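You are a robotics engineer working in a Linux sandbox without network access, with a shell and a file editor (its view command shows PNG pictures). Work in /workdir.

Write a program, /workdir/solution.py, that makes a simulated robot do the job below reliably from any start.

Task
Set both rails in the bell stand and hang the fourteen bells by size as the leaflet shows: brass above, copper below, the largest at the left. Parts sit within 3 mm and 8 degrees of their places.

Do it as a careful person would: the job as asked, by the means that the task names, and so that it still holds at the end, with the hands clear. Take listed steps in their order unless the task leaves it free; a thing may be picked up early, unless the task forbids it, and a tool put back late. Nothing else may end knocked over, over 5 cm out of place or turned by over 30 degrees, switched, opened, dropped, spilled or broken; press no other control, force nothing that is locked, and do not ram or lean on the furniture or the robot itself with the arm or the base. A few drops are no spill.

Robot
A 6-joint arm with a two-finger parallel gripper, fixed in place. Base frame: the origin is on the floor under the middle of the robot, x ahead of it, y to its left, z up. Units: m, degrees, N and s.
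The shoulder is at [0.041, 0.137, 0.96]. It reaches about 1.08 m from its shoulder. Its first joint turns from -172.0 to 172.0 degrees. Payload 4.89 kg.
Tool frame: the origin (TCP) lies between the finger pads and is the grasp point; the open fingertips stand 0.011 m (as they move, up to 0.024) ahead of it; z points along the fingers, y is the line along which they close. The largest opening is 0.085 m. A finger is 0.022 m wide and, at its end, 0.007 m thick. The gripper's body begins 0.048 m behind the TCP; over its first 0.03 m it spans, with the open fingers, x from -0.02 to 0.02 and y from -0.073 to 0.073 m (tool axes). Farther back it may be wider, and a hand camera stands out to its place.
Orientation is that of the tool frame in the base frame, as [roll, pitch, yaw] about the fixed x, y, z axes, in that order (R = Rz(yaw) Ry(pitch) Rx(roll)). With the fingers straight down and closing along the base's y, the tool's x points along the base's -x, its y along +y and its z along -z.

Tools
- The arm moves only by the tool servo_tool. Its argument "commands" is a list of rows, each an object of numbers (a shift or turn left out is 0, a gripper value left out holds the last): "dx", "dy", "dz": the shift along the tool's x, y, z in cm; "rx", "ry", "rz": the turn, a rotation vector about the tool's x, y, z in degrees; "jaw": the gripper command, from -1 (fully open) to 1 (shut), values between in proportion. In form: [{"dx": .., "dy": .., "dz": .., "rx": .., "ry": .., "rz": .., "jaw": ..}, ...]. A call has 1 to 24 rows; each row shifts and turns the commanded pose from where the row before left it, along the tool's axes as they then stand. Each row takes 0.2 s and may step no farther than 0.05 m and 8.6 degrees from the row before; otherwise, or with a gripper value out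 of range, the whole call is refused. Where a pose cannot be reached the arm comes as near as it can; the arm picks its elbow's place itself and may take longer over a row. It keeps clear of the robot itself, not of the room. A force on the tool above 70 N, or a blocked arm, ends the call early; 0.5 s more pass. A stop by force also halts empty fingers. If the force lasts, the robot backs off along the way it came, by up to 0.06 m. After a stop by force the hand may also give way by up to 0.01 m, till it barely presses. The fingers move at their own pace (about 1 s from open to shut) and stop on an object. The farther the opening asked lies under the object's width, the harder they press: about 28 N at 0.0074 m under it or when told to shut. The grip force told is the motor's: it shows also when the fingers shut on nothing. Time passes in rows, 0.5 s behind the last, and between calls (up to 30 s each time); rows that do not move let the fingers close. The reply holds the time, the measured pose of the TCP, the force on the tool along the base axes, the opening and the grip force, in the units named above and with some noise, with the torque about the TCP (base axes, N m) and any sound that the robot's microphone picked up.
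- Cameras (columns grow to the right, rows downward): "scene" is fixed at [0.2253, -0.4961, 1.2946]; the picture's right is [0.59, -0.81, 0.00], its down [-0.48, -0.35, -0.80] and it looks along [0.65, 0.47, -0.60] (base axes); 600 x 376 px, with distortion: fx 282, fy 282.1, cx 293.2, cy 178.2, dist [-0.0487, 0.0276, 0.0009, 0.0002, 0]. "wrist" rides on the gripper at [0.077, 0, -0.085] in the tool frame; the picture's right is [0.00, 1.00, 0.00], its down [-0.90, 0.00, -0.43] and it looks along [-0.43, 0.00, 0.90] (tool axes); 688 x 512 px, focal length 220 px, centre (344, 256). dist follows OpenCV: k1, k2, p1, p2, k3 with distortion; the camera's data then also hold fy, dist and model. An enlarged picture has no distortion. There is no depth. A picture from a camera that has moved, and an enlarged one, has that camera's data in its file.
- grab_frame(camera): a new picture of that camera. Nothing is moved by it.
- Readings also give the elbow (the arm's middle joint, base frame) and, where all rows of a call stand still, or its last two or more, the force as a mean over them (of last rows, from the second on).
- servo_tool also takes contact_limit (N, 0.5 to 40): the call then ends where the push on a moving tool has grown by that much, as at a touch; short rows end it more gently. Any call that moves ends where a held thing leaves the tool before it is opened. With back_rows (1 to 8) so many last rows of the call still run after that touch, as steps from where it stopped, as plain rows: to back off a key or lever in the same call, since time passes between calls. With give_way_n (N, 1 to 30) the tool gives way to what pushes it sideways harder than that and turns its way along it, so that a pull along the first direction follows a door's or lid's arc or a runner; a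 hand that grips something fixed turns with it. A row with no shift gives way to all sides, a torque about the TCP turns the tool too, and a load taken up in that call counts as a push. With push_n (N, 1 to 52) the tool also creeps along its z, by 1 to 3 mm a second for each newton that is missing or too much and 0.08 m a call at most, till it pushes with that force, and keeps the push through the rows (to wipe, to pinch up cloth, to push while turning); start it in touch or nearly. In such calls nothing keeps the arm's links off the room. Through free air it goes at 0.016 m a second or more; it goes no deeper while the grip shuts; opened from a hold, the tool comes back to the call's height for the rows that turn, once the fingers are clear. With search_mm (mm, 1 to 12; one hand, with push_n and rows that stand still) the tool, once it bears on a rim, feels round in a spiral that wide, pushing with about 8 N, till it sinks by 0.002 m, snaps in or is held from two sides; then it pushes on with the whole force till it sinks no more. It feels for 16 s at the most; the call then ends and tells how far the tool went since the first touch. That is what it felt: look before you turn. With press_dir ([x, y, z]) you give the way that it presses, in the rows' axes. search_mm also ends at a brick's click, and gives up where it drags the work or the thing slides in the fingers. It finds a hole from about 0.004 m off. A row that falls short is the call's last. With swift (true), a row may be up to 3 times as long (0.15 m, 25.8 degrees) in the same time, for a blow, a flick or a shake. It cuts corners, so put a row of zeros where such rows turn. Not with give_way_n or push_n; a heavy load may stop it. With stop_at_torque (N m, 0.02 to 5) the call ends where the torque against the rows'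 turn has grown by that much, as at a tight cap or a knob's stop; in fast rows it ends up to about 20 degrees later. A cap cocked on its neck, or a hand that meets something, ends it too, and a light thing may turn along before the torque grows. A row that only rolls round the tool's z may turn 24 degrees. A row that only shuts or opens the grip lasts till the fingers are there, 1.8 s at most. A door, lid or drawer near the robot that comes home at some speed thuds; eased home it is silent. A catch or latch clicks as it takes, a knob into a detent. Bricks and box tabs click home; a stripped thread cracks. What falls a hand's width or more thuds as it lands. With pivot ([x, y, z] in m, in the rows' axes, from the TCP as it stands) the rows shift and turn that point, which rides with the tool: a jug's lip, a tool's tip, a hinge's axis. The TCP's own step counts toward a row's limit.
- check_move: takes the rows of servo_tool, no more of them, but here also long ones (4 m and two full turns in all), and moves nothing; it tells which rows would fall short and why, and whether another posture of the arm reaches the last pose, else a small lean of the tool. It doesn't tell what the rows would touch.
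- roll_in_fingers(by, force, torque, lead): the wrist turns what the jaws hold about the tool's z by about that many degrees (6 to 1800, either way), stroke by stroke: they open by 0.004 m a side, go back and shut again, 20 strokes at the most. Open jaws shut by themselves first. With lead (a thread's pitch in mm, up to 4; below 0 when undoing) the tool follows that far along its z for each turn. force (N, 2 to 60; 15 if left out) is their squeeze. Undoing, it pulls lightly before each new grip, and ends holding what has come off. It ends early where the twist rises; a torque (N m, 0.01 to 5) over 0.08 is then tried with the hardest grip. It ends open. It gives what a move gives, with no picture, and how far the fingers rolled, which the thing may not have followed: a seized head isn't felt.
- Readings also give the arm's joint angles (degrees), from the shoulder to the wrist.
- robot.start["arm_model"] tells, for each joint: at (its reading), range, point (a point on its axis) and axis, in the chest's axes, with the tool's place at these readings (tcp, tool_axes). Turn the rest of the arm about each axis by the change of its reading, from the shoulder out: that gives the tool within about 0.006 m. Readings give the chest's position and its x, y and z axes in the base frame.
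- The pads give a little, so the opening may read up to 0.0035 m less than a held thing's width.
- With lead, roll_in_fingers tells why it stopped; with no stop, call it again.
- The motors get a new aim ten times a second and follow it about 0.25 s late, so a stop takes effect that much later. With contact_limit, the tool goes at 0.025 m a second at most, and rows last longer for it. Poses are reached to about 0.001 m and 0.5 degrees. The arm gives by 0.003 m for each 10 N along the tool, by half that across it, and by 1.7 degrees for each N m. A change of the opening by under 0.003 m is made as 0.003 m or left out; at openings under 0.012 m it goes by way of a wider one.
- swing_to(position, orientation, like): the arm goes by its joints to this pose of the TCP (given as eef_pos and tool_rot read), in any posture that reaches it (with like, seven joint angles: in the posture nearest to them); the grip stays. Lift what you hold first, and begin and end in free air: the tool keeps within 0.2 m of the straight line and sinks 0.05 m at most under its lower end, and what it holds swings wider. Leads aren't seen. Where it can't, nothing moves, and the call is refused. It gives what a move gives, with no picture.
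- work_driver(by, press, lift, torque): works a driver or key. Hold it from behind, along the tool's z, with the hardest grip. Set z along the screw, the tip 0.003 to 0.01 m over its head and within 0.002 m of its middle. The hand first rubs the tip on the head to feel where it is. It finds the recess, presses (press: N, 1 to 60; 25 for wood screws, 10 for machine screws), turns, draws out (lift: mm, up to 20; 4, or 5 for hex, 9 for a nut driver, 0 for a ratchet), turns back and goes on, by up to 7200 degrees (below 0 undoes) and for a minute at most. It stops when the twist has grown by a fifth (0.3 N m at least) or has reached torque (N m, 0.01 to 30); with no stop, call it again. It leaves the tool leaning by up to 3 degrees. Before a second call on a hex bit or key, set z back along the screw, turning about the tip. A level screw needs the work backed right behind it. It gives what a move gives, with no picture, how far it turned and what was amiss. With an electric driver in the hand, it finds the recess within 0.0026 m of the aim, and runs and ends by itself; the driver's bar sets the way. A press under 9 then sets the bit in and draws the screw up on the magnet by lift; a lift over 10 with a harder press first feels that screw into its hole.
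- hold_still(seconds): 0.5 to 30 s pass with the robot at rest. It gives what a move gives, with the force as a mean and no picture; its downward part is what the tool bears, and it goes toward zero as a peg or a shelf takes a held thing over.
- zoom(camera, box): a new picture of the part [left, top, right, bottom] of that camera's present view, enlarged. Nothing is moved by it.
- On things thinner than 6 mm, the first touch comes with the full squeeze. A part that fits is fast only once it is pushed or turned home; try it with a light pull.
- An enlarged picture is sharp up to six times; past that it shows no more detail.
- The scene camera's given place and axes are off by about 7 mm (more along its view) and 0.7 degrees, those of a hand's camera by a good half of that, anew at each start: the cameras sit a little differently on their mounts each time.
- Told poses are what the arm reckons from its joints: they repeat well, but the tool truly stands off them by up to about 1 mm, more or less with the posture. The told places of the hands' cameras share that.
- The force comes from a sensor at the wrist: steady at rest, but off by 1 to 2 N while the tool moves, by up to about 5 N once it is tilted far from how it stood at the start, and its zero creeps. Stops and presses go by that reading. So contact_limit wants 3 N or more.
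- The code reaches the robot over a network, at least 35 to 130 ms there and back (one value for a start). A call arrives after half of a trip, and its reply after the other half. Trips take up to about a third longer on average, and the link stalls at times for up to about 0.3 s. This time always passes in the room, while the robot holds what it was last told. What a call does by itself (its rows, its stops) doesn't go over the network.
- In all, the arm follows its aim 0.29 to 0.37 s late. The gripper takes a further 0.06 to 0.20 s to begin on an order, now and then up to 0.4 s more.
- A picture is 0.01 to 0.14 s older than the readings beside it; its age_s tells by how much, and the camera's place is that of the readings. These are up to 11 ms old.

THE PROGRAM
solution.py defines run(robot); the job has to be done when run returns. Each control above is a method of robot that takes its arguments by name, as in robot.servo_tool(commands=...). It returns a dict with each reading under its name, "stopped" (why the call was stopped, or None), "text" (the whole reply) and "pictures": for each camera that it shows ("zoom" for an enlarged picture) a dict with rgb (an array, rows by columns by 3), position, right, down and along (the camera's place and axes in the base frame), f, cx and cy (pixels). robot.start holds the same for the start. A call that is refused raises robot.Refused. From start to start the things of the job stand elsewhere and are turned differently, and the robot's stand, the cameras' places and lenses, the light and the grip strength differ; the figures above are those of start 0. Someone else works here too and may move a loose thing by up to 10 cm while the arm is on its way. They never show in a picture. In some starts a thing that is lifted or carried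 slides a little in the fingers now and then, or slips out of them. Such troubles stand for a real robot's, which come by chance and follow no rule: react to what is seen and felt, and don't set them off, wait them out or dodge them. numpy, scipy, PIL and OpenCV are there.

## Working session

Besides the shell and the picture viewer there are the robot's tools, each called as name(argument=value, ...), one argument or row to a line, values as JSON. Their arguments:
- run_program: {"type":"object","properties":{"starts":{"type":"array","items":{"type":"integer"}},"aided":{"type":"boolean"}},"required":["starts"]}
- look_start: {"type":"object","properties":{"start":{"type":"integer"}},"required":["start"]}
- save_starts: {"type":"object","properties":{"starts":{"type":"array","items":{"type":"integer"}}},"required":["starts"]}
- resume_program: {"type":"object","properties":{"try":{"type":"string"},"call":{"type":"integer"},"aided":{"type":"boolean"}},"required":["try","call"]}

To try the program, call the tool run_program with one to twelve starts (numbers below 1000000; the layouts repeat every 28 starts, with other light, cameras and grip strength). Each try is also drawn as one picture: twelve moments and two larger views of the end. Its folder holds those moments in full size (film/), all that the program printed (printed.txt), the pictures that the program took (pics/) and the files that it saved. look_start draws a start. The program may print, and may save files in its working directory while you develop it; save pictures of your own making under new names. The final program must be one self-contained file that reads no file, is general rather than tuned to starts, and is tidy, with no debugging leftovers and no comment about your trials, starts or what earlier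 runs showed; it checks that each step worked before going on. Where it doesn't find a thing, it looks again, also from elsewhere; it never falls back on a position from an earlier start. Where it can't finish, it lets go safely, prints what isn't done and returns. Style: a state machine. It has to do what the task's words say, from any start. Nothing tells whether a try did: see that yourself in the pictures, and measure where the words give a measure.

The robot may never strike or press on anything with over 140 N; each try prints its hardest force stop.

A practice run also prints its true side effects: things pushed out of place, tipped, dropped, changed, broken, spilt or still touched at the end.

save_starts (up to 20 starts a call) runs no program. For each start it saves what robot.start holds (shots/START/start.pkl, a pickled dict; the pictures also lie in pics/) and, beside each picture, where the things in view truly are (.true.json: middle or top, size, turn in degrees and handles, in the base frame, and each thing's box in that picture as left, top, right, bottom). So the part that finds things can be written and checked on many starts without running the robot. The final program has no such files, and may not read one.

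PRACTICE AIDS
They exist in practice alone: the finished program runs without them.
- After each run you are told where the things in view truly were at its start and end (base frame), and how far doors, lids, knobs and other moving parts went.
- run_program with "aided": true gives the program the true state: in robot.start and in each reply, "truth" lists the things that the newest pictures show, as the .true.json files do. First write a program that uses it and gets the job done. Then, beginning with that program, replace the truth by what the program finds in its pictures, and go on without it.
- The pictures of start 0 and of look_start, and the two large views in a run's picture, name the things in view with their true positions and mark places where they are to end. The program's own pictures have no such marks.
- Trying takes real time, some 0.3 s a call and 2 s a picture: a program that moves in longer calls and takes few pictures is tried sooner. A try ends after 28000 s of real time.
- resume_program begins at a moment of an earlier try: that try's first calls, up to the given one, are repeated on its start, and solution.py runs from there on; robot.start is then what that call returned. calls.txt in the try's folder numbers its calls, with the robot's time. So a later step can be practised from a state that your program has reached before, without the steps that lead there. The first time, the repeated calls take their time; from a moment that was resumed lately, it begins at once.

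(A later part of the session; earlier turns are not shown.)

```bash
cd /workdir && cat src/40_arm.py src/50_planning.py; sed -n 270,286p src/60_job.py
```

```text
# ------------------------------------------------------------------ the arm

def between(start, end, stride, swing=8.0):
    """Poses on the straight way from start to end, the last one being end."""
    distance, angle = apart(end, start)
    count = int(np.ceil(max(distance / stride, angle / swing, 1)))
    step = difference(end, start)
    return [nudged(start, step * (i + 1) / count) for i in range(count)]


class Linkage:
    """Closed-form kinematics of the arm with its elbow up."""

    def __init__(self, start):
        model = start["arm_model"]
        chest = np.array(start["chest position"])
        points, axes = chest + np.array(model["point"]), np.array(model["axis"])
        self.base = points[0]
        self.offset = (points[5] - points[0]) @ axes[1]
        self.upper, self.fore = (np.linalg.norm(np.cross(points[b] - points[a], axes[1]))
                                 for a, b in ((1, 3), (3, 4)))
        self.wrist = (points[5] - points[6]) @ axes[5]
        self.hand = (chest + model["tcp"] - points[5]) @ axes[6]
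        self.roll_limit = model["range"][6][1] - 8
        self.fold_limit = model["range"][3][1] - 10

    def cross_axis(self, tool):
        """The direction of the shoulder's, elbow's and first wrist joint's axes."""
        out = tool[:3, 3] - self.hand * tool[:3, 2] - self.base
        pan = bearing(out) - np.degrees(np.arcsin(min(self.offset / np.hypot(*out[:2]), 1)))
        return turn(EZ, pan) @ EY

    def roll(self, tool):
        """The last joint's turn from its middle, counter-clockwise from above."""
        cross = self.cross_axis(tool)
        return np.degrees(np.arctan2(-cross @ tool[:3, 0], cross @ tool[:3, 1]))

    def joints(self, tool):
        """The joints' places from the flange to the shoulder; None if the pose is out of reach."""
        cross, along = self.cross_axis(tool), tool[:3, 2]
        third = tool[:3, 3] - self.hand * along
        second = third + self.wrist * unit(np.cross(cross, along))
        first = second - self.offset * cross
        span = np.linalg.norm(first - self.base)
        fold = np.degrees(np.arccos(np.clip(
            (span ** 2 - self.upper ** 2 - self.fore ** 2) / (2 * self.upper * self.fore), -1, 1)))
        if not 18 < fold < self.fold_limit or abs(cross @ along) > 0.92 or abs(self.roll(tool)) > self.roll_limit:
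            return None
        rise = np.degrees(np.arccos((span ** 2 + self.upper ** 2 - self.fore ** 2) / (2 * span * self.upper)))
        elbow = self.base + self.upper * turn(cross, -rise) @ unit(first - self.base)
        return np.array([third + 0.1 * along, third, second, first, elbow, self.base])

    def reaches(self, tool):
        return self.joints(tool) is not None


class Arm:
    """Motion, grip and pictures in terms of poses of the base frame."""

    def __init__(self, robot):
        self.robot, self.reading = robot, robot.start
        self.linkage = Linkage(robot.start)
        self.lens = robot.start["pictures"]["wrist"]
        self.mount_error = np.eye(4)
        self.pairs = []
        self.learn_mount(self.told_camera(self.lens))

    @property
    def told_tool(self):
        axes = Rotation.from_euler("xyz", self.reading["tool_rot"], degrees=True).as_matrix()
        return frame(self.reading["eef_pos"], axes)

    @staticmethod
    def told_camera(picture):
        axes = np.array([picture[name] for name in ("right", "down", "along")]).T
        return frame(picture["position"], Rotation.from_matrix(axes).as_matrix())

    def learn_mount(self, camera):
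        """Splits the way from the told tool to the told camera into the mount and a bias of the readings."""
        self.pairs.append((self.told_tool, camera))
        tools, cameras = np.array(self.pairs).swapaxes(0, 1)
        rows = [np.c_[tool[:3, :3], np.eye(3)] for tool in tools] + [0.3 * np.eye(6)[3:]]
        ways = np.r_[(cameras - tools)[:, :3, 3].ravel(), 0, 0, 0]
        shift, self.bias = np.linalg.lstsq(np.concatenate(rows), ways, rcond=None)[0].reshape(2, 3)
        turns = Rotation.from_matrix(tools[:, :3, :3].swapaxes(1, 2) @ cameras[:, :3, :3])
        self.mount = frame(shift, turns.mean().as_matrix())

    @property
    def pose(self):
        return shifted(self.told_tool, self.bias)

    @property
    def opening(self):
        return float(np.clip(self.reading["gripper_width"], 0, FULL_OPENING + 1 * MM))

    @property
    def force(self):
        return np.array(self.reading.get("mean force", self.reading["force"]))

    @property
    def holding(self):
        return self.opening > 1.2 * MM and self.reading["grip_force"] > 8

    def move(self, *poses, stride=35 * MM, opening=None, touch=None, rest=1):
        """Goes through the poses, resting so many rows at each. False if it was stopped.

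        With touch it goes only until it feels so many newtons.
        """
        rows, last = [], self.pose
        for goal in poses:
            for pose in between(last, goal, stride):
                step = difference(inverse(last) @ pose, np.eye(4))
                values = np.r_[100 * step[:3], np.degrees(step[3:])].tolist()
                rows.append(dict(zip(("dx", "dy", "dz", "rx", "ry", "rz"), values)))
                last = pose
            rows += [{"dx": 0.0} for _ in range(rest)]
        if opening is not None:
            rows[0]["jaw"] = self.jaw(opening)
        limit = {"contact_limit": touch} if touch else {}
        for first in range(0, len(rows), 24):
            self.reading = self.robot.servo_tool(commands=rows[first:first + 24], **limit)
            if self.reading["stopped"]:
                return False
        return True

    @staticmethod
    def jaw(opening):
        return float(np.clip(1 - 2 * opening / FULL_OPENING, -1, 1))

    def grip(self, opening):
        self.reading = self.robot.servo_tool(commands=[{"jaw": self.jaw(opening)}, {"dx": 0.0}, {"dx": 0.0}])

    def feel(self):
        """The force on the tool at rest."""
        self.reading = self.robot.hold_still(seconds=0.5)
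        return self.force

    def viewpoint(self, target, distance, heading, lean, below=12.0):
        """The tool pose that has the target so many degrees off the camera's axis, away from the fingers."""
        axes = tool_axes(heading, lean)
        sight = axes @ self.mount[:3, :3] @ turn(EX, below) @ EZ
        return frame(target - distance * sight - axes @ self.mount[:3, 3], axes)

    def shoot(self, target, radius):
        """A wrist picture, enlarged on a ball of that radius round the target."""
        local = apply(inverse(self.pose @ self.mount @ self.mount_error), target)
        size = np.array(self.lens["rgb"].shape[1::-1])
        depth = max(local[2], 0.03)
        scale = self.lens["f"] / depth
        half = size / 2 * np.clip(2 * scale * radius / size[1], 1 / 5, 1)
        middle = np.clip([self.lens["cx"], self.lens["cy"]] + scale * local[:2], half, size - half)
        if 2 * half[0] > 0.9 * size[0]:
            picture = self.robot.grab_frame(camera="wrist")["pictures"]["wrist"]
        else:
            window = [int(round(v)) for v in np.r_[middle - half, middle + half]]
            picture = self.robot.zoom(camera="wrist", box=window)["pictures"]["zoom"]
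        told = self.told_camera(picture)
        self.learn_mount(told)
        return Shot(picture, told @ self.mount_error, told @ inverse(self.mount), self.opening, depth)


# ------------------------------------------------------------------ planning

AMPLE = 30 * MM     # gaps are not measured beyond this
LET_GO = 5.5 * MM   # how far the fingers open to let a part go


class Hand:
    """The room that the hand takes at some opening, with what it holds."""

    def __init__(self, opening, part=None, in_hand=None):
        boxes = hand_boxes(opening)
        groups, points = [(np.eye(4), boxes)], [box_corners(boxes)]
        if part:
            groups.append((in_hand, np.array([[part.skin.min(0), part.skin.max(0)]])))
            points.append(apply(in_hand, part.skin[::3]))
        self.boxes, self.points = Boxes(*groups), np.concatenate(points)
        self.low, self.high = self.points.min(0) - AMPLE, self.points.max(0) + AMPLE

    def gap(self, points):
        """The least gap to points that are given in the tool frame."""
        for axis in range(3):
            points = points[(points[:, axis] > self.low[axis]) & (points[:, axis] < self.high[axis])]
        return self.boxes.gap(points).min(initial=AMPLE)


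empty_hand = lru_cache(maxsize=500)(Hand)


class Room:
    """The free space between the table and the parts at their poses."""

    LINK_RADIUS = 58 * MM

    def __init__(self, linkage, poses):
        self.linkage, self.table = linkage, poses[STAND][2, 3]
        top = box((-330, 800), (-900, 900), (-700, 0))
        self.boxes = Boxes((poses[STAND], top[None]), *[(pose, part.solids) for part, pose in poses.items()])
        self.points = np.concatenate([apply(pose, part.skin) for part, pose in poses.items()])

    def gap(self, tool, hand):
        """The least gap round hand and arm; below zero also where the arm does not reach."""
        joints = self.linkage.joints(tool)
        if joints is None:
            return -1.0
        links = along_lines(np.stack([joints[:4], joints[1:5]], 1), 30 * MM)[0]
        return min(hand.gap(apply(inverse(tool), self.points)), self.boxes.gap(apply(tool, hand.points)).min(),
                   self.boxes.gap(links).min() - self.LINK_RADIUS)

    def free(self, way, hand, margin, stride=12 * MM):
        return all(self.gap(pose, hand) > margin
                   for start, end in zip(way, way[1:]) for pose in between(start, end, stride, 5))

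    def way_up(self, tool, hand, height):
        """Poses that lead from the tool's up to a height: straight, or after backing out from under something."""
        margin = min(self.gap(tool, hand) - 1.5 * MM, 6 * MM)
        for back, way in itertools.product((0, 0.03, 0.06, 0.1, 0.15), (-tool[:3, 2], -EX)):
            out = shifted(tool, back * way)
            top = shifted(out, max(height - out[2, 3], 0) * EZ)
            if self.gap(top, hand) > margin and self.free([tool, out, top], hand, margin):
                return [tool, out, top]
        return None

    def route(self, start, goal, hand):
        """A low, free way between two poses, without the first; None if there is none."""
        margin = min(12 * MM, self.gap(start, hand) - 1.5 * MM, self.gap(goal, hand) - 1.5 * MM)
        if (margin > 8 * MM or within(start, goal, 60, 20)) and self.free([start, goal], hand, margin):
            return [goal]
        lowest = max(start[2, 3], goal[2, 3])
        for height in lowest + np.array([0, 0.02, 0.04, 0.07, 0.1, 0.14, 0.19, 0.25]):
            up, down = self.way_up(start, hand, height), self.way_up(goal, hand, height)
            for detour in self.detours(up[-1], down[-1]) if up and down else ():
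                if self.free([up[-1], *detour, down[-1]], hand, 10 * MM, 20 * MM):
                    way = up + detour + down[::-1]
                    return [pose for last, pose in zip(way, way[1:]) if not within(pose, last, 0.1, 0.1)]
        return None

    def detours(self, start, end):
        """Ways between two poses: straight, nearer to the robot, and with the wrist turning the long way."""
        middle = frame((start[:3, 3] + end[:3, 3]) / 2, tool_axes(bearing(start[:3, 3] + end[:3, 3]), 20))
        yield []
        yield [middle]
        for back in (0, 0.04, 0.09, 0.15):
            x = min(start[0, 3], end[0, 3]) - back
            first, second, third = (shifted(pose, (x - pose[0, 3]) * EX) for pose in (start, middle, end))
            yield [first, third]
            yield [first, second, third]


class Seat:
    """The place of a rail, in the two posts for one metal."""

    def __init__(self, metal):
        self.metal = metal
        self.name = f"the rail for the {metal} bells"

    def pose(self, poses):
        return poses[STAND] @ STAND.seat(self.metal)

    def way_in(self, poses):
        """The poses that lead the part from free air to its place."""
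        return [shifted(self.pose(poses), lift * MM * EZ) for lift in (Stand.SLOT_DEPTH + 12, 0)]

    def occupant(self, poses):
        """The rail that sits here, if any."""
        return next((rail for rail in RAILS if rail in poses and self.holds(poses[rail], poses)), None)

    def holds(self, pose, poses):
        ends = Rail.BAR * EY
        off = apply(pose, ends) - apply(self.pose(poses), ends)
        return np.linalg.norm(off, axis=1).max() < 3 * MM and within(pose, self.pose(poses), 2.5, 6)


class Hook:
    """The place of a bell, on a hook of its rail."""

    HUNG = np.array([0.7, 0, -5.8]) * MM        # the middle of a resting ring from the hook's bend

    def __init__(self, bell):
        self.bell, self.name, self.seat = bell, bell.name, SEATS[bell.metal]

    def pose(self, poses):
        rail = poses[self.seat.occupant(poses)]
        return frame(apply(rail, Rail.HOOKS[self.bell.rank, 1]), poses[STAND][:3, :3]) @ frame(self.HUNG)

    def way_in(self, poses):
        """The ring goes along the wire without touching it; the largest bell keeps away from the post."""
        tip = (Rail.HOOK[2] - Rail.HOOK[1] - self.HUNG) / MM - (0, 0, 0.5)
        aside = np.array([0, -2.2 if self.bell.rank == 0 else 0, 0])
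        steps = [tip + aside + (-40, 0, 2), tip + aside + (-5, 0, 0), tip + aside + (0, 0, -1),
                 aside + (0, 0, 5), aside / 3 + (-0.3, 0, 0)]
        return [self.pose(poses) @ frame(step * MM) for step in steps]

    def holds(self, pose, poses, mm=2.0, degrees=5.0):
        return within(facing(pose, self.pose(poses)), self.pose(poses), mm, degrees)


def facing(pose, other):
    """A bell's pose or the same turned half round, whichever is more like the other pose."""
    return pose if pose[:3, 0] @ other[:3, 0] > 0 else pose @ HALF_TURN


HALF_TURN = frame(axes=turn(EZ, 180))
SEATS = {metal: Seat(metal) for metal in reversed(METALS)}
HOOKS = {bell: Hook(bell) for bell in BELLS}


class Planner:
    """Chooses how to take a part, and where to bring it."""

    DETOUR = 10     # the cost of having to set the part down and take it anew

    def __init__(self, linkage, poses, part, place):
        self.poses, self.part, self.place = poses, part, place
        self.room = Room(linkage, {other: pose for other, pose in poses.items() if other is not part})

    def way_to_place(self, in_hand, width, margin):
        """The tool poses that bring the part to its place; None if the hand doesn't get there."""
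        way = [pose @ inverse(in_hand) for pose in self.place.way_in(self.poses)]
        if isinstance(self.part, Bell) and way[0][0, 0] > 0:
            way = [pose @ in_hand @ HALF_TURN @ inverse(in_hand) for pose in way]
        hand = empty_hand(width + LET_GO)
        return way if all(self.room.gap(pose, hand) > margin for pose in way[::-1]) else None

    @cached_property
    def spots(self):
        """Points to set the part down on; roomy ones near its place come first."""
        if isinstance(self.part, Rail):
            return apply(self.poses[RAIL_TRAY], np.array([(x, 0, 18) for x in (15, 40, -10, -25)]) * MM)
        spots = np.concatenate([apply(pose, tray.spots) for tray, pose in self.poses.items()
                                if isinstance(tray, Tray)])
        raised = self.room.points[self.room.points[:, 2] > self.room.table + 11.5 * MM]
        roomy = np.array([np.hypot(*(raised - spot).T[:2]).min(initial=0.09) for spot in spots])
        far = np.maximum(np.hypot(*(spots - self.room.linkage.base).T[:2]) - 0.76, 0)
        costs = far / 2 - roomy + np.linalg.norm(spots - self.place.pose(self.poses)[:3, 3], axis=1) / 10
        spots, chosen = spots[[i for i in np.argsort(costs) if roomy[i] > 0.8 * self.part.size + 5 * MM]], []
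        while len(spots) and len(chosen) < 4:
            chosen.append(spots[0])
            spots = spots[np.linalg.norm(spots - spots[0], axis=1) > 0.09]
        return chosen

    def rests(self, in_hand, lay):
        """Attitudes to set the part down in, with their costs.

        A bell that is not tilted much rights itself; one that has to lie is laid with its ring toward the robot.
        """
        if isinstance(self.part, Rail):
            axes = self.poses[STAND][:3, :3]
            return [(cost + yaw / 20, axes @ turn(EZ, yaw) @ turn(EY, roll))
                    for cost, roll in ((0, 0), (3, 30), (3, -30), (10, 90)) for yaw in (0, 180)]
        yaws = range(-150, 181, 30)
        return ([(abs(tilt) / 8, turn(EZ, yaw) @ turn(in_hand[1, :3], tilt))
                 for tilt in (0, 12, -12, 24, -24) for yaw in yaws] +
                [(7 + abs(yaw) / 30, turn(EZ, 180 + yaw - bearing(lay[:, 2])) @ lay) for yaw in yaws])

    def rest(self, in_hand, opening, lay):
        """The cost and the tool pose of the best way to set the part down; lay is an attitude it may lie in."""
        options, hand = [], Hand(opening, self.part, in_hand)
        for cost, axes in self.rests(in_hand, lay):
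            tool = frame(-axes @ self.part.middle, axes) @ inverse(in_hand)
            if tool[2, 2] < -0.42:
                lowest = apply(tool, hand.points)[:, 2].min()
                options.append((cost + (1 - tool[1, 1]) / 4, shifted(tool, (0.5 * MM - lowest) * EZ)))
        for (cost, tool), spot in itertools.product(sorted(options, key=lambda option: option[0]), self.spots):
            tool = shifted(tool, spot)
            if self.room.gap(tool, empty_hand(opening)) > 0 and self.room.gap(shifted(tool, 0.02 * EZ), hand) > 6 * MM:
                return cost, tool
        return np.inf, None

    def grasps(self, failed):
        """The grasps that can be made, the best first. Tool poses like the failed ones count as worse."""
        pose = self.poses[self.part]

        def to_take(grasp):
            tool = pose @ grasp.pose
            gap = self.room.gap(tool, empty_hand(grasp.opening)) if tool[2, 2] < -0.2 else 0
            if gap < 0.5 * MM or not self.fits_round(grasp):
                return np.inf
            tight, slanted = max(4 - gap / MM, 0) / 2, 2 * (1 + tool[2, 2])
            return tight + slanted + 8 * sum(within(tool, other, 8, 25) for other in failed)

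        def to_bring(grasp):
            in_hand = inverse(grasp.pose)
            if grasp.final and self.way_to_place(in_hand, grasp.width, 1.5 * MM):
                return 0
            return self.DETOUR * grasp.final + self.rest(in_hand, grasp.width + LET_GO, pose[:3, :3])[0]

        grasps, stages = self.part.grasps, (to_take, to_bring)
        queue = sorted((grasp.cost + self.DETOUR * (not grasp.final), index, 0) for index, grasp in enumerate(grasps))
        while queue and queue[0][0] < np.inf:
            cost, index, stage = heapq.heappop(queue)
            if stage == len(stages):
                yield grasps[index]
            else:
                heapq.heappush(queue, (cost + stages[stage](grasps[index]), index, stage + 1))

    def fits_round(self, grasp):
        """Whether the hand, open and shut, meets the part only where it is meant to."""
        skin = apply(inverse(grasp.pose), self.part.skin)
        return (empty_hand(grasp.opening).gap(skin) > 1.5 * MM
                and empty_hand(grasp.width + 2.5 * MM).gap(skin) > 1 * MM)

    def in_hand(self, part, expected):
        """The pose of the held part in the tool frame; None if the picture doesn't show it."""
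        target = apply(self.arm.pose @ expected, 0.6 * part.middle)
        shot = self.shoot(target, 0.05 if isinstance(part, Bell) else 0.2)
        pose = shot.tool @ expected
        freedom = leeway((1, 1, 4), 5)
        fit = align(part, pose, [shot], freedom, (4, 2.5, 1.5, 1))
        if fit.support < SURE + 0.1:
            turns = [Rotation.from_rotvec(spin / MM, degrees=True).as_matrix()
                     for spin in (around((8, 24, 8), 8) if isinstance(part, Bell) else around((3, 12, 3), 1.5))]
            poses = [frame(pose[:3, 3], shot.tool[:3, :3] @ axes @ expected[:3, :3]) for axes in turns]
            guesses = best_guesses(part, poses, [shot], grid((-3, 3), (-3, 3), (-9, 3), 1.5), 1.2, 120)
            fit = best_fit([fit] + [align(part, guess, [shot], leeway((2, 2, 5), 10), (2.5, 1.5, 1), prior=pose)
                                    for _, guess in guesses[:5]])
        return inverse(shot.tool) @ fit.pose if fit.support > CLOSE else None
```

```bash
cd /workdir && cat src/10_geometry.py src/20_parts.py
```

```text
import heapq
import itertools
from collections import Counter
from dataclasses import dataclass
from enum import Enum, auto
from functools import cached_property, lru_cache

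import cv2
import numpy as np
from scipy import ndimage
from scipy.optimize import linear_sum_assignment
from scipy.spatial.transform import Rotation

MM = 0.001
EX, EY, EZ = np.eye(3)


# ------------------------------------------------------------------ geometry

def unit(v):
    return v / (np.linalg.norm(v, axis=-1, keepdims=True) + 1e-12)


def turn(axis, degrees):
    return cv2.Rodrigues(np.radians(degrees) * np.asarray(axis, float))[0]


def frame(position=(0, 0, 0), axes=None):
    pose = np.eye(4)
    pose[:3, 3] = position
    if axes is not None:
        pose[:3, :3] = axes
    return pose


def inverse(pose):
    return frame(-pose[:3, :3].T @ pose[:3, 3], pose[:3, :3].T)


def apply(pose, points):
    return np.asarray(points, float) @ pose[:3, :3].T + pose[:3, 3]


def shifted(pose, by):
    """The pose moved along the base axes."""
    return frame(by) @ pose


def nudged(pose, step):
    """The pose moved by step[:3] and turned about its origin by step[3:] (base axes)."""
    return frame(pose[:3, 3] + step[:3], cv2.Rodrigues(step[3:])[0] @ pose[:3, :3])


def difference(pose, other):
    """The step that nudges other into pose."""
    spin = Rotation.from_matrix(pose[:3, :3] @ other[:3, :3].T).as_rotvec()
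    return np.r_[pose[:3, 3] - other[:3, 3], spin]


def apart(pose, other):
    """Distance and angle (degrees) between two poses."""
    cosine = ((pose[:3, :3] * other[:3, :3]).sum() - 1) / 2
    return np.linalg.norm(pose[:3, 3] - other[:3, 3]), np.degrees(np.arccos(np.clip(cosine, -1, 1)))


def within(pose, other, mm, degrees):
    distance, angle = apart(pose, other)
    return distance <= mm * MM and angle <= degrees


def bearing(v):
    return np.degrees(np.arctan2(v[1], v[0]))


def angle_between(a, b):
    return np.degrees(np.arccos(np.clip(unit(a) @ unit(b), -1, 1)))


def wrapped(degrees, period=360.0):
    return (degrees + period / 2) % period - period / 2


def leeway(shift_mm, turn_degrees):
    """How far a pose may be off: three shifts and three turns."""
    return np.r_[np.broadcast_to(shift_mm, 3) * MM, np.radians(np.broadcast_to(turn_degrees, 3))]


def grid(x, y, z, step):
    """Points at even steps between three pairs of limits, all given in mm."""
    ticks = [np.arange(low, high + 1e-6, by) for (low, high), by in zip((x, y, z), np.broadcast_to(step, 3))]
    return np.stack(np.meshgrid(*ticks, indexing="ij"), axis=-1).reshape(-1, 3) * MM


def around(half, step):
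    """A grid that reaches so far to either side of the origin."""
    return grid(*[(-h, h) for h in np.broadcast_to(half, 3)], step)


def box(x, y, z):
    """Lower and upper corner of a box that is given by three spans in mm."""
    return np.sort(np.array([x, y, z], float), axis=1).T * MM


def box_corners(boxes):
    sides = np.array(list(itertools.product((0, 1), repeat=3)))
    return boxes[:, sides, range(3)].reshape(-1, 3)


def box_edges(corners, axes=(0, 1, 2)):
    lines = []
    for axis in axes:
        for sides in itertools.product((0, 1), repeat=2):
            lines.append([corners[np.insert(sides, axis, end), range(3)] for end in (0, 1)])
    return lines


class Boxes:
    """Boxes in space, from pairs of a pose and the boxes that are square to it."""

    def __init__(self, *groups):
        self.axes = np.array([pose[:3, :3] for pose, boxes in groups for _ in boxes], np.float32).T
        self.half = np.float32(np.concatenate([boxes[:, 1] - boxes[:, 0] for _, boxes in groups]).T[:, None] / 2)
        self.middle = np.float32(np.concatenate(
            [boxes.mean(1) + pose[:3, 3] @ pose[:3, :3] for pose, boxes in groups]).T[:, None])

    def local(self, points):
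        """Coordinates by axis, point and box."""
        return np.float32(points) @ self.axes - self.middle

    def gap(self, points):
        """Distance of each point to the nearest box, below zero inside one."""
        out = abs(self.local(points)) - self.half
        return (np.sqrt((np.maximum(out, 0) ** 2).sum(0)) + np.minimum(out.max(0), 0)).min(1)

    def hide(self, eye, points, grow):
        """Which points the boxes, grown by so much, hide from the eye."""
        start = self.local(eye[None])
        rays = self.local(points) - start
        rays[rays == 0] = 1e-9
        middle, spread = -start / rays, (self.half + grow) / abs(rays)
        enter, leave = (middle - spread).max(0), (middle + spread).min(0)
        return ((enter < leave) & (enter < 1) & (leave > 0)).any(1)


def along_lines(lines, spacing):
    """Evenly spread points on straight lines, and the lines' directions there."""
    lines = np.asarray(lines, float)
    spans = lines[:, 1] - lines[:, 0]
    lengths = np.linalg.norm(spans, axis=1) + 1e-12
    ends = np.cumsum(lengths)
    marks = np.arange(spacing / 2, ends[-1] - 1e-9, spacing)
    which = np.searchsorted(ends, marks)
    short = (ends[which] - marks) / lengths[which]
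    return lines[which, 1] - spans[which] * short[:, None], unit(spans[which])


def joined(*outlines):
    return tuple(np.concatenate(part) for part in zip(*outlines))


def wire_outline(eye, core, directions, radius):
    """Both visible borders of a round wire."""
    across = radius * unit(np.cross(directions, core - eye))
    return np.r_[core + across, core - across], np.r_[directions, directions]


# ------------------------------------------------------------------ the hand

FULL_OPENING = 85 * MM
FINGERS_DOWN = np.diag([-1.0, 1.0, -1.0])


def tool_axes(heading, lean=0.0, cant=0.0):
    """Fingers down, then leaned forward and canted to the left; the camera looks toward heading."""
    return turn(EZ, heading) @ turn(EX, cant) @ turn(EY, -lean) @ FINGERS_DOWN


def fingertip(opening):
    """How far the fingertips stand ahead of the TCP; they swing on links."""
    return np.sqrt((57.15 * MM) ** 2 - (opening / 2 - 4.9 * MM) ** 2) - 32.9 * MM


def hand_boxes(opening):
    """Fingers, links, body, and last the camera, in the tool frame."""
    half, tip = opening / 2 / MM, fingertip(opening) / MM
    boxes = []
    for side in (1, -1):
        boxes += [box((-11, 11), (side * half, side * (half + 7.5)), (tip - 38, tip - 2)),
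                  box((-9, 9), (side * half, side * (half + 7.5)), (tip - 10, tip)),
                  box((-8, 8), (side * (half + 2), side * (half + 14)), (tip - 45, tip - 8)),
                  box((-19, 19), (side * (half + 1), side * (half + 17)), (tip - 64, tip - 40)),
                  box((-13, 13), (side * (half + 2), side * (half + 34)), (tip - 64, tip - 42)),
                  box((-19, 19), (side * 7, side * (half + 18)), (-75, tip - 60)),
                  box((-14, 14), (side * 7, side * (45 + 0.6 * half)), (-60, tip - 58))]
    boxes += [box((-20, 20), (-64 - 0.22 * half, 64 + 0.22 * half), (-100, -50)),
              box((-39, 39), (-43, 43), (-200, -86)),
              box((-56, -30), (-20, 20), (-127, -87)),
              box((30, 100), (-16, 16), (-126, -78))]
    return np.array(boxes)


class Pads:
    """The borders of both finger pads that the wrist camera sees against the room."""

    def __init__(self, opening):
        half, tip = opening / 2 / MM, fingertip(opening) / MM
        lines = np.array([[(-11, half, tip - 24), (-11, half, tip - 4)],
                          [(-7.5, half, tip), (7.5, half, tip)],
                          [(10.2, half + 1, tip - 1.6), (10.2, half + 6.5, tip - 1.6)]]) * MM
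        self.edges = along_lines(np.r_[lines, lines * (1, -1, 1)], 0.5 * MM)
        self.solids = hand_boxes(opening)[:-1]

    def outline(self, eye):
        return self.edges


@dataclass
class Grasp:
    """A tool pose in a part's frame, the part's width there, and the opening to come with."""

    pose: np.ndarray
    width: float
    opening: float
    cost: float
    final: bool = False     # whether the part can go to its place in this grasp


def grasp_at(point, axes, depth, width, slack, cost, final=False):
    """A grasp whose fingertips reach so many mm past the point."""
    pose = frame(point, axes) @ frame((depth * MM - fingertip(width)) * EZ)
    return Grasp(pose, width, min(width + slack * MM, FULL_OPENING), cost, final)


# ------------------------------------------------------------------ the parts

class Part:
    """A thing made of boxes. In its own frame x points to the back and y to the left."""

    def __init__(self, name, solids, edges):
        self.name, self.solids, self.edges = name, np.array(solids), edges
        self.shape = Boxes((np.eye(4), self.solids))
        self.skin = np.r_[along_lines([line for solid in solids for line in box_edges(solid)], 6 * MM)[0],
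                          box_corners(self.solids)]

    def unhidden(self, eye, points, directions):
        seen = ~self.shape.hide(eye, points, -0.2 * MM)
        return points[seen], directions[seen]

    def outline(self, eye):
        """The edge points that can be seen from the eye, with the edges' directions."""
        return self.unhidden(eye, *self.edges)


class Tray(Part):
    """Origin: on the table under the middle."""

    FELT = 6.0

    def __init__(self, name, x, y, rim, height, battens=()):
        solids = [box((-x, x), (-y, y), (0, self.FELT)), *battens]
        for side in (1, -1):
            solids += [box((side * x, side * (x - rim)), (-y, y), (0, height)),
                       box((-x, x), (side * y, side * (y - rim)), (0, height))]
        borders = [box((-x + inset, x - inset), (-y + inset, y - inset), (0, height)) for inset in (0, rim)]
        tops = [line for solid in (*borders, *battens) for line in box_edges(solid, axes=[0, 1])
                if line[0][2] == solid[1, 2]]
        super().__init__(name, solids, along_lines(tops, 8 * MM))
        self.spots = around(((x - 35) // 25 * 25, (y - 35) // 25 * 25, 0), 25) + self.FELT * MM * EZ


class Leaflet(Part):
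    """Origin: the middle of the sheet's lower edge. It leans back."""

    def __init__(self):
        half, back, top, steps = 212, 148, 267, 8
        corners = np.array([(0, half, 1), (back, half, top), (back, -half, top), (0, -half, 1)]) * MM
        solids = [box((back * i / steps - 2, back), (-half, half), (top * i / steps, top * (i + 1) / steps))
                  for i in range(steps)]
        super().__init__("the leaflet", solids, along_lines(np.stack([corners, np.roll(corners, 1, 0)], 1), 8 * MM))


class Stand(Part):
    """Origin: on the table under the middle of the board."""

    BOARD = box((-71, 71), (-219.1, 219.1), (2, 20))
    POSTS = {"brass": (50.4, 211.2), "copper": (-14.6, 111.2)}     # x and top, mm
    SLOT_DEPTH = 26.2

    def __init__(self):
        solids, shafts, crowns = [self.BOARD], [], []
        for (x, top), side in itertools.product(self.POSTS.values(), (1, -1)):
            floor = top - self.SLOT_DEPTH
            inner, end, lip, outer = (side * y for y in (191.3, 205.4, 208.5, 212.4))
            solids.append(box((x - 14.8, x + 14.8), (inner, outer), (20, floor)))
            shafts += box_edges(solids[-1], axes=[2])
            solids.append(box((x - 15.4, x + 15.4), (end, outer), (floor, top - 4.5)))
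            solids.append(box((x - 15.4, x + 15.4), (lip, outer), (floor, top)))
            crowns += [[(x - 15.4, y, top), (x + 15.4, y, top)] for y in (lip, outer)]
            for way in (1, -1):
                wall, rim, face = (x + way * d for d in (8.3, 11.3, 15.4))
                solids.append(box((wall, face), (inner, end), (floor, top - 4.5)))
                solids.append(box((rim, face), (inner, end), (floor, top)))
                crowns += [[(at, inner, top), (at, end, top)] for at in (rim, face)]
                crowns += [[(face, y, floor), (face, y, top)] for y in (inner, outer)]
                crowns += [[(rim, inner, top), (face, inner, top)],
                           [(face, lip, top), (face, outer, top)],
                           [(wall, inner, floor), (wall, inner, top - 4.5)]]
        super().__init__("the stand", solids, joined(
            along_lines(box_edges(self.BOARD), 8 * MM), along_lines(shafts, 6 * MM),
            along_lines(np.array(crowns) * MM, 2 * MM)))

    def seat(self, metal):
        """Where the rail for this metal's bells belongs."""
        x, top = self.POSTS[metal]
        return frame(np.array([x, 0, top - self.SLOT_DEPTH]) * MM + Rail.BAR[1, 2] * EZ)


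class Rail(Part):
    """Origin: the middle of the bar. The hooks point to the front."""

    BAR = box((-7.9, 7.9), (-204.9, 204.9), (-10.9, 10.9))
    HOOK = np.array([(-8, 0, -1.9), (-26.6, 0, -5.0), (-41.4, 0, 3.4)]) * MM       # root, bend, tip
    HOOK_RADIUS = 1.3 * MM
    PITCH = 56 * MM
    HOOKS = HOOK + np.arange(3, -4, -1)[:, None, None] * PITCH * EY                # from the left
    middle = np.zeros(3)

    def __init__(self):
        super().__init__("a rail", [self.BAR], joined(along_lines(box_edges(self.BAR, axes=[1]), 12 * MM),
                                                      along_lines(box_edges(self.BAR, axes=[0, 2]), 3 * MM)))
        self.bare = Part("a bar", [self.BAR], along_lines(box_edges(self.BAR * (1, 0.8, 1), axes=[1]), 12 * MM))
        self.look_alikes = [frame(shift * way, turn(EY, roll * way)) for way in (1, -1)
                            for shift, roll in ((self.PITCH * EY, 0), (3 * MM * EX, 0), (3 * MM * EZ, 0), (0 * EX, 10))]
        self.wires = along_lines([hook[i:i + 2] for hook in self.HOOKS for i in (0, 1)], 3 * MM)
        self.skin = np.concatenate([self.skin, self.HOOKS[:, 2] - self.HOOK_RADIUS * EX] +
                                   [self.wires[0] + self.HOOK_RADIUS * way for way in (EY, -EY, EZ, -EZ)])

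    @cached_property
    def grasps(self):
        """Across the bar between two hooks, or across two hooks, which lets the hand lean toward the stand."""
        grasps = []
        for y, flip in itertools.product(np.array([0.5, -0.5]) * self.PITCH, (0, 180)):
            for roll, lean, depth in itertools.product((0, 90, 180, 270), (0, 20, -20), (7, 2)):
                width = 2 * self.BAR[1, 2 if roll % 180 else 0]
                grasps.append(grasp_at(y * EY, turn(EY, roll) @ tool_axes(90 + flip, lean), depth, width, 16,
                                       abs(lean) / 20 + (7 - depth) / 5, final=roll == 0))
            for lean, depth in itertools.product(range(-180, 180, 10), (13, 9, 5)):
                grasps.append(grasp_at((-27 * MM, y, -2 * MM), tool_axes(flip, lean), depth,
                                       self.PITCH + 2 * self.HOOK_RADIUS, 14,
                                       3 + abs(lean - 20) / 40 + (13 - depth) / 2, final=depth > 5 and abs(lean) < 60))
        return grasps

    def outline(self, eye):
        _, bends, tips = self.HOOKS.transpose(1, 0, 2)
        across = unit(np.cross(tips - bends, tips - eye))
        caps = tips + self.HOOK_RADIUS * unit(np.cross(tips - eye, across))
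        return self.unhidden(eye, *joined(self.edges, wire_outline(eye, *self.wires, self.HOOK_RADIUS),
                                          (caps, across)))


class Bell:
    """Origin: the middle of the ring. x goes through the ring, the body hangs along -z."""

    RING, WIRE = 8.9 * MM, 1.7 * MM

    def __init__(self, metal, rank):
        self.metal, self.rank = metal, rank
        self.name = f"{metal} bell {rank + 1}"
        self.size = ((48 if metal == "brass" else 46) - 4 * rank) * MM
        height = 0.95 * self.size
        self.drop = height + 10.5 * MM          # from the ring's middle to the mouth
        self.middle = (0.45 * height - self.drop) * EZ
        if metal == "brass":
            angles = np.radians(np.arange(0, 360, 10))
            section = np.c_[np.cos(angles), np.sin(angles)] * self.size / 2
            profile = [(1.01, 0.0), (0.97, 0.06), (0.5, 0.82), (0.43, 0.93), (0.12, 1.0)]
        else:
            section = np.array([(1, 1), (-1, 1), (-1, -1), (1, -1)]) * (0.7, 1) * self.size / 2
            profile = [(1.015, 0.0), (0.62, 0.91), (0.56, 1.0)]
        levels = np.array([np.c_[section * wide, np.full(len(section), high * height - self.drop)]
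                           for wide, high in profile])
        self.body = levels.reshape(-1, 3)
        core = np.r_[0.55 * section.max(0), 0.42 * height]
        self.solids = np.array([[self.middle - core, self.middle + core]])
        angles = np.radians(np.arange(-60, 241, 12))
        self.ring = self.RING * np.c_[0 * angles, np.cos(angles), np.sin(angles)]
        self.ring_directions = np.c_[0 * angles, -np.sin(angles), np.cos(angles)]
        loops = [low + (high - low) * share for low, high in zip(levels, levels[1:])
                 for share in np.linspace(0, 1, int((high - low)[0, 2] / (6 * MM)) + 1, endpoint=False)]
        lines = np.concatenate([np.stack([loop, np.roll(loop, 1, axis=0)], 1) for loop in (*loops, levels[-1])])
        self.skin = np.r_[along_lines(lines, 5 * MM)[0], self.ring * (1 + self.WIRE / self.RING)]
        self.shoulders = along_lines(lines[lines[:, 0, 2] > -25 * MM], 2 * MM)[0]
        self.look_alikes = [frame(self.middle + shift * way * EZ, turn(axis, angle * way)) @ frame(-self.middle)
                            for shift, axis, angle in ((3 * MM, EZ, 0), (0, EZ, 45), (0, EX, 7), (0, EY, 7))
                            for way in (1, -1)]

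    @cached_property
    def grasps(self):
        return self.ring_grasps() + self.body_grasps()

    def ring_grasps(self):
        """By the ring's rims, which leaves its hole free for the hook, or flat on the ring."""
        grasps, across = [], 2 * (self.RING + self.WIRE)
        for flip, lean in itertools.product((0, 180), range(-110, 111, 11)):
            above = 5 * MM * min((lean / 70) ** 2, 1) * EZ
            for cant, (depth, slack) in itertools.product((0, 15, -15, 30, -30), ((10, 13), (7, 13), (5, 9), (3, 7))):
                cost = abs(lean - 22) / 30 + abs(cant) / 15 + ((10 - depth) / 3.5) ** 2
                grasps.append(grasp_at(above, tool_axes(flip, lean, cant), depth, across, slack, cost, final=True))
            for depth in (7, 3):
                grasps.append(grasp_at(above, tool_axes(flip + 90, lean), depth, 2 * self.WIRE, 13,
                                       2 + abs(lean) / 60 + (7 - depth) / 3))
        fingers = Boxes((np.eye(4), hand_boxes(across - 2.5 * MM)))
        return [grasp for grasp in grasps
                if not grasp.final or fingers.gap(apply(inverse(grasp.pose), self.shoulders)).min() > 0.3 * MM]

    def body_grasps(self):
        """Across the lip, or round the flanks, down which a cone is apt to slide."""
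        grasps, lip, cone = [], (1 * MM - self.drop) * EZ, self.metal == "brass"
        for heading, lean in itertools.product(range(0, 360, 15), range(-180, 180, 15)):
            axes = tool_axes(heading, lean)
            width = np.ptp(self.body @ axes[:, 1])
            cost = abs(lean) / 90 + (0 if cone else abs(wrapped(heading, 90)) / 4)
            for aside, (depth, slack) in itertools.product((0, 5, -5), ((8, 10), (5, 8), (2, 5))):
                grasps.append(grasp_at(lip + aside * MM * axes[:, 0], axes, depth, width, slack,
                                       2 + cost + abs(aside) / 10 + ((8 - depth) / 3) ** 2))
            for depth in (9, 3):
                grasps.append(grasp_at(self.middle, axes, depth, width, 8, (12 if cone else 4) + cost + (9 - depth) / 3))
        return grasps

    def body_outline(self, eye):
        sight = unit(self.middle - eye)
        side = unit(np.cross(sight, (0.3, 0.5, 0.1)))
        rays = self.body - eye
        flat = np.c_[rays @ side, rays @ np.cross(sight, side)] / (rays @ sight)[:, None]
        rim = self.body[cv2.convexHull(np.float32(flat * 1000), returnPoints=False)[:, 0]]
        return along_lines(np.stack([rim, np.roll(rim, -1, axis=0)], axis=1), self.drop / 24)

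    def ring_outline(self, eye):
        points, directions = wire_outline(eye, self.ring, self.ring_directions, self.WIRE)
        cores = self.ring - eye
        missed_by = (cores ** 2).sum(1) - (unit(points - eye) @ cores.T) ** 2
        seen = missed_by.min(1) > (0.9 * self.WIRE) ** 2
        return points[seen], directions[seen]

    def outline(self, eye):
        return joined(self.body_outline(eye), self.ring_outline(eye))


METALS = ("brass", "copper")
STAND, LEAFLET = Stand(), Leaflet()
RAILS = [Rail(), Rail()]
BELLS = [Bell(metal, rank) for metal in METALS for rank in range(7)]
BELL_TRAYS = [Tray("a bell tray", 142.5, 97.5, 5, 13.6) for _ in METALS]
RAIL_TRAY = Tray("the rail tray", 65, 215, 5, 10, [box((-44, 60), (y - 8, y + 8), (6, 18)) for y in (140, -140)])
```

```bash
cd /workdir && cat dev/rec.py dev/drop.py dev/brief.py dev/show.py; python dev/brief.py 013_start3 | head -80
```

```text
# ---- development recorder
import pickle as _pk, time as _t, traceback as _tb, sys as _sys
np.set_printoptions(suppress=True,linewidth=200,precision=4,legacy='1.25')
_LOG=open('log.txt','w'); _MF=open('meta.pkl','wb'); _T0=_t.time()
def log(*a): _LOG.write(' '.join(map(str,a))+'\n'); _LOG.flush()
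def _d(a,b):
    d=difference(a,b); return '[%.1f %.1f %.1f | %.1f %.1f %.1f]'%(*(d[:3]*1000),*np.degrees(d[3:]))
def _p(P): return '(%.4f %.4f %.4f | %.0f %.0f %.0f)'%(*P[:3,3],*Rotation.from_matrix(P[:3,:3]).as_euler('xyz',degrees=True))
_ALL=[STAND,LEAFLET,RAIL_TRAY,*BELL_TRAYS,*RAILS,*BELLS]
class _Rec:
    def __init__(s,r): s.r=r; s.start=r.start; s.Refused=r.Refused; s.last=r.start; s.tag=''; s.n=0; s.truth=r.start.get('truth'); s.job=None
    def __getattr__(s,name):
        def f(**kw):
            out=getattr(s.r,name)(**kw); s.n+=1
            if out.get('truth'): s.truth=out['truth']
            if 'eef_pos' in out:
                s.last=out
                if out['stopped'] or out.get('heard'): log('   [call',s.n,'t',out['time'],str(out['stopped'])[:48],out.get('heard',''),out['eef_pos'],out['force'],out['gripper_width'],']')
            for p in out['pictures'].values():
                j=s.job; _pk.dump(dict(pic={k:v for k,v in p.items() if k!='rgb'},tag=s.tag,call=s.n,truth=out.get('truth'),he=difference(j.arm.mount_error,np.eye(4)),poses={_ALL.index(k):v for k,v in j.poses.items()},in_hand=j.in_hand,part=j.part and _ALL.index(j.part),last={k:s.last[k] for k in('eef_pos','tool_rot','gripper_width','grip_force','time','joint angles','elbow')}),_MF); _MF.flush()
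            return out
        return f
def _true(part,pose):
    if not _R.truth: return ''
    if isinstance(part,Bell): c=apply(pose,[0,0,(0.0106-part.drop)/2]); T=[t for t in _R.truth if t['name'].startswith(part.metal) and abs(t['size'][0]-part.size-0.0005)<0.002]
    elif isinstance(part,Rail): c=apply(pose,[-0.0175,0,0]); T=[t for t in _R.truth if t['name']=='hook rail']
    else: return ''
    if not T: return ''
    t=min(T,key=lambda t:np.linalg.norm(t['centre']-c))
    return 'ERR %s yaw %.0f tilt %.0f/%d'%(((c-t['centre'])*1000).round(1),wrapped(bearing(pose[:3,1])-t['yaw'],180),angle_between(pose[:3,2],EZ),t['tilt'])
_seen=set()
def _once(k): return k not in _seen and not _seen.add(k)
def _wrap(cls,name,after):
    old=getattr(cls,name)
    def new(self,*a,**k):
        r=old(self,*a,**k); after(self,r,*a,**k); return r
    setattr(cls,name,new)
for _s in State:
    if _s is not State.DONE:
        def _mk(old,s):
            def new(self):
                _R.tag=s.name
                if s is not State.CHOOSE: log(s.name,self.part and self.part.name,'call',_R.n,'t',_R.last['time'],'real',round(_t.time()-_T0),'cpu',round(_t.process_time()))
                return old(self)
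            return new
        setattr(Job,_s.name.lower(),_mk(getattr(Job,_s.name.lower()),_s))
_align,_polish,_best_fit=align,polish,best_fit
def align(part,pose,*a,**k):
    f=_align(part,pose,*a,**k); who=_sys._getframe(1).f_code.co_name
    if who in('confirm','in_hand','measure_rail','find_stand','refresh','track_stand'): log('   ',who,_R.n,part.name,'sup %.2f'%f.support,_d(f.pose,pose),_true(part,f.pose))
    return f
def polish(part,pose,*a,**k):
    f=_polish(part,pose,*a,**k); who=_sys._getframe(1).f_code.co_name
    if who!='find_rails' or f.support>0.38: log('    polish',who,_R.n,part.name,'sup %.2f'%f.support,_p(f.pose),_true(part,f.pose))
    return f
_wrap(Workplace,'survey',lambda s,r:[log('    found',p.name,_p(P),_true(p,P)) for p,P in s.poses.items()])
_wrap(Workplace,'search',lambda s,r,p:log('    searched',p.name,r and _p(s.poses[p])))
_wrap(Workplace,'measure_bell',lambda s,r,b,sh:log('    checked',b.name,r is not None and (HOOKS[b].holds(r,s.poses),_d(facing(r,HOOKS[b].pose(s.poses)),HOOKS[b].pose(s.poses)))))
_wrap(Workplace,'measure_rail',lambda s,r,b,sh:log('    checked',b.name,r is not None and (_R.job.place.holds(r,s.poses),_d(r,_R.job.place.pose(s.poses)))))
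_wrap(Workplace,'track_stand',lambda s,r,*a:r or log('    FOLLOWED',_p(s.poses[STAND])))
_fot=find_on_table
def find_on_table(part,*a):
    f=_fot(part,*a); log('    on_table',part.name,'%.2f'%f.support,_p(f.pose)); return f
_wrap(Job,'pick',lambda s,r:s.grasp and log('    grasp cost %.1f final %s w %.1f/%.1f'%(s.grasp.cost,s.grasp.final,s.width*1000,s.grasp.width*1000),_p(s.grasp.pose@frame(fingertip(s.grasp.width)*EZ,FINGERS_DOWN)),r.name))
_wrap(Room,'route',lambda s,r,a,b,h:r is None and _once(_R.n) and log('    no route',_p(a),_p(b),s.gap(a,h),s.gap(b,h)))
_wrap(Job,'recover',lambda s,r,st:log('    STUCK',st.name,_sys.exc_info()[1]))
def run(robot):
    global _R
    _R=_Rec(robot); _R.job=Job(_R)
    try: _R.job.run()
    except Exception: log(_tb.format_exc()); print('EXC',_tb.format_exc()[-600:])
    log('END',[p.name for p in _R.job.places if p not in _R.job.filled],'calls',_R.n,'real',round(_t.time()-_T0),'cpu',round(_t.process_time()))

# ---- development: drops each part once on purpose
import random as _rnd
_P_RAIL,_P_BELL=0.35,0.6
_dropped=set()
def _servo(s,**kw):
    j=s.job; rows=kw['commands']; f=_Rec.__getattr__(s,'servo_tool')
    if s.tag=='CARRY' and j.part not in _dropped and len(rows)>6 and j.arm.holding:
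        _dropped.add(j.part)
        if _rnd.random()<(_P_RAIL if isinstance(j.part,Rail) else _P_BELL): s.at=_rnd.randrange(1,len(rows)+(6 if len(rows)==24 else 0))
    at=s.__dict__.get('at')
    if at is not None and s.tag=='CARRY':
        if at<len(rows) or len(rows)<24:
            at=min(at,len(rows)-1); s.at=None; rows=[dict(r) for r in rows[:at+3]]; rows[at]['jaw']=Arm.jaw(j.arm.opening+0.008)
            out=f(commands=rows); out['stopped']='dropped'; log('    DROP',j.part.name,(apply(inverse(j.poses[STAND]),out['eef_pos'])*1000).round()); return out
        s.at-=24
    elif at is not None: s.at=None
    return f(**kw)
_Rec.servo_tool=_servo
# brief log: only the unusual lines
import sys,re,glob
for r in sys.argv[1:]:
  for d in sorted(glob.glob(f'/workdir/runs/{r}*')):
    L=open(d+'/log.txt').read().splitlines(); print('==',d.split('/')[-1]); sup={}
    for i,l in enumerate(L):
        w=l.split()
        m=re.search(r'sup (\d\.\d+)',l)
        if m: sup.setdefault(w[0] if w[0]!='polish' else w[1],[]).append(float(m[1]))
        odd=(w[0] in('SEARCH','SET_DOWN','END','FOLLOWED','searched','no','[call','CLEAR','STUCK','DROP') or 'Error' in l or 'File' in l
             or (w[0]=='checked' and 'True' not in l) or (w[0]=='grasp' and (float(w[2])>0.8 or w[-1]!='CARRY')) or (w[0]=='on_table' and float(re.search(r' (\d\.\d\d) ',l)[1])<0.42))
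        if odd: print(' '.join(w)[:150].replace('stopped in ','').replace('the force on the tool changed','TOUCH').replace('the held thing left the tool; ','LEFT'))
    print('   sup min/med:',' '.join('%s %.2f/%.2f'%(k,min(v),sorted(v)[len(v)//2]) for k,v in sup.items() if k in('confirm','measure_bell','track_stand','measure_rail','find_stand')))
# usage: show.py run call [call...]  -> /tmp/v.png  (draws the held part / believed poses)
import sys
exec(open('/workdir/dev/lib.py').read())
m=run_meta(sys.argv[1]); calls=[int(a) for a in sys.argv[2:] if a.isdigit()]; ims=[]
for x in m:
    if x['call'] in calls:
        s=shot_of(x); it=[]
        if 'd' in sys.argv:
            it=list(poses_of(x).items())
        im=draw(s,it); cv2.putText(im,f"{x['call']} {x['tag']} w{x['last']['gripper_width']*1000:.1f}",(5,20),0,0.7,(0,255,255),2); ims.append(im)
mont(ims,'/tmp/v.png',min(3,len(ims)) if len(ims)!=4 else 2,False,1 if len(ims)<=2 else 0.75)
== 013_start3
[call 64 t 127.6 row 5: LEFT[0.5776, -0.0471, 0.9709] [0.0, -0.1, 0.4] 0.0 ]
SEARCH a rail call 66 t 131.3 real 186 cpu 34
searched a rail (0.5790 -0.0748 0.7700 | 0 0 1)
DROP brass bell 1 [-138. 322. 150.]
SEARCH brass bell 1 call 100 t 198.3 real 252 cpu 40
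searched brass bell 1 (0.6680 0.3519 0.8029 | 1 0 -0)
DROP brass bell 2 [-175. 110. 155.]
SEARCH brass bell 2 call 134 t 257.7 real 317 cpu 42
searched brass bell 2 (0.6214 -0.0211 0.7585 | 101 -0 2)
grasp cost 2.7 final False w 46.1/44.4 (-0.0000 -0.0069 -0.0553 | 0 -60 -90) CARRY
SET_DOWN brass bell 2 call 152 t 292.8 real 366 cpu 52
grasp cost 2.7 final False w 46.1/44.4 (-0.0000 -0.0069 -0.0553 | 0 -60 -90) CHOOSE
SEARCH brass bell 2 call 168 t 322.8 real 401 cpu 55
searched brass bell 2 (0.5772 -0.1356 0.7996 | -0 -0 92)
DROP brass bell 4 [-34. -2. 210.]
SEARCH brass bell 4 call 220 t 423.0 real 505 cpu 58
searched brass bell 4 (0.6512 -0.0577 0.7519 | -180 80 -2)
grasp cost 2.7 final False w 36.0/36.4 (0.0069 0.0000 -0.0477 | 0 -60 0) CARRY
SET_DOWN brass bell 4 call 239 t 464.0 real 554 cpu 67
DROP brass bell 5 [-81. -56. 169.]
SEARCH brass bell 5 call 280 t 542.5 real 639 cpu 71
searched brass bell 5 (0.6472 -0.0997 0.7889 | 15 15 162)
grasp cost 0.0 final True w 20.9/21.2 (0.0037 0.0000 -0.0088 | 0 -22 0) CHOOSE
SEARCH brass bell 5 call 295 t 586.0 real 710 cpu 96
searched brass bell 5 (0.6448 -0.1126 0.7905 | -1 -12 3)
[call 332 t 675.1 row 7: LEFT[0.6202, 0.2289, 0.833] [-0.5, 0.3, -1.5] 0.0 ]
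DROP brass bell 6 [-163. 286. 92.]
SEARCH brass bell 6 call 334 t 678.8 real 838 cpu 123
searched brass bell 6 (0.6667 0.2839 0.7512 | -161 73 -109)
grasp cost 3.2 final False w 28.1/28.3 (0.0044 0.0000 -0.0444 | 0 -60 0) CARRY
SET_DOWN brass bell 6 call 352 t 714.8 real 884 cpu 131
DROP brass bell 7 [-173. 213. 107.]
SEARCH brass bell 7 call 392 t 791.3 real 973 cpu 134
searched brass bell 7 (0.5822 0.1528 0.7529 | 93 74 -35)
grasp cost 4.2 final True w 20.9/21.2 (0.0050 0.0000 0.0048 | 0 -88 0) CARRY
[call 411 t 833.1 row 24: the force on the tool passed [0.6077, -0.2207, 0.8265] [-2.6, 5.4, 6.0] 0.0209 ]
checked brass bell 7 (False, '[0.3 -0.3 0.3 | -0.8 -1.8 5.1]')
grasp cost 2.4 final True w 20.9/21.2 (0.0027 0.0000 -0.0031 | 0 -33 0) CARRY
DROP copper bell 1 [-177. 166. 126.]
SEARCH copper bell 1 call 451 t 903.5 real 1102 cpu 144
searched copper bell 1 (0.6483 0.1575 0.7644 | 95 -2 154)
grasp cost 2.7 final False w 33.1/32.7 (-0.0000 -0.0069 -0.0572 | 0 -60 -90) CARRY
SET_DOWN copper bell 1 call 469 t 941.8 real 1148 cpu 155
[call 474 t 951.3 row 18: TOUCH [0.6976, 0.3096, 0.7796] [-0.9, 2.1, 2.5] 0.0331 ]
SEARCH copper bell 1 call 482 t 963.8 real 1178 cpu 158
searched copper bell 1 (0.7108 0.3109 0.8012 | -0 0 89)
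[call 494 t 990.1 row 6: LEFT[0.7105, 0.3033, 0.8394] [-0.8, -0.2, 0.9] 0.0 ]
grasp cost 0.7 final True w 20.9/21.2 (0.0026 0.0000 -0.0060 | 0 -22 0) CHOOSE
SEARCH copper bell 1 call 496 t 993.7 real 1210 cpu 162
searched copper bell 1 (0.7114 0.3110 0.8008 | -0 0 90)
DROP copper bell 2 [-189. -191. 106.]
SEARCH copper bell 2 call 529 t 1056.8 real 1282 cpu 168
searched copper bell 2 (0.6142 -0.3450 0.7968 | 0 0 -7)
[call 541 t 1079.4 row 8: LEFT[0.6073, -0.3445, 0.8479] [-0.6, 0.7, 0.9] 0.0 ]
grasp cost 0.7 final True w 20.9/21.2 (0.0026 0.0000 -0.0060 | 0 -22 0) CHOOSE
SEARCH copper bell 2 call 543 t 1083.2 real 1312 cpu 172
searched copper bell 2 (0.6137 -0.3438 0.7976 | 0 1 -9)
DROP copper bell 4 [-101. -0. 118.]
SEARCH copper bell 4 call 594 t 1176.6 real 1426 cpu 177
searched copper bell 4 (0.7081 -0.0172 0.7520 | 99 2 171)
grasp cost 11.4 final False w 24.8/32.3 (-0.0008 -0.0031 -0.0461 | 180 75 -105) CARRY
SET_DOWN copper bell 4 call 612 t 1213.6 real 1469 cpu 185
[call 617 t 1221.8 row 11: TOUCH [0.6353, -0.0491, 0.7882] [-0.5, -0.1, 0.0] 0.0248 ]
grasp cost 2.7 final False w 24.8/24.2 (-0.0000 -0.0069 -0.0458 | 0 -60 -90) CARRY
SET_DOWN copper bell 4 call 632 t 1252.1 real 1509 cpu 188
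DROP copper bell 6 [-151. -113. 92.]
SEARCH copper bell 6 call 690 t 1357.1 real 1617 cpu 192
searched copper bell 6 (0.6183 -0.1486 0.7575 | 95 2 -172)
grasp cost 3.2 final False w 18.7/18.5 (-0.0000 -0.0044 -0.0425 | 0 -60 -90) CARRY
SET_DOWN copper bell 6 call 708 t 1389.3 real 1654 cpu 199
END [] calls 774 real 1755 cpu 205
   sup min/med: find_stand 0.68/0.68 confirm 0.04/0.68 track_stand 0.65/0.68 measure_rail 0.65/0.70 measure_bell 0.58/0.68
```

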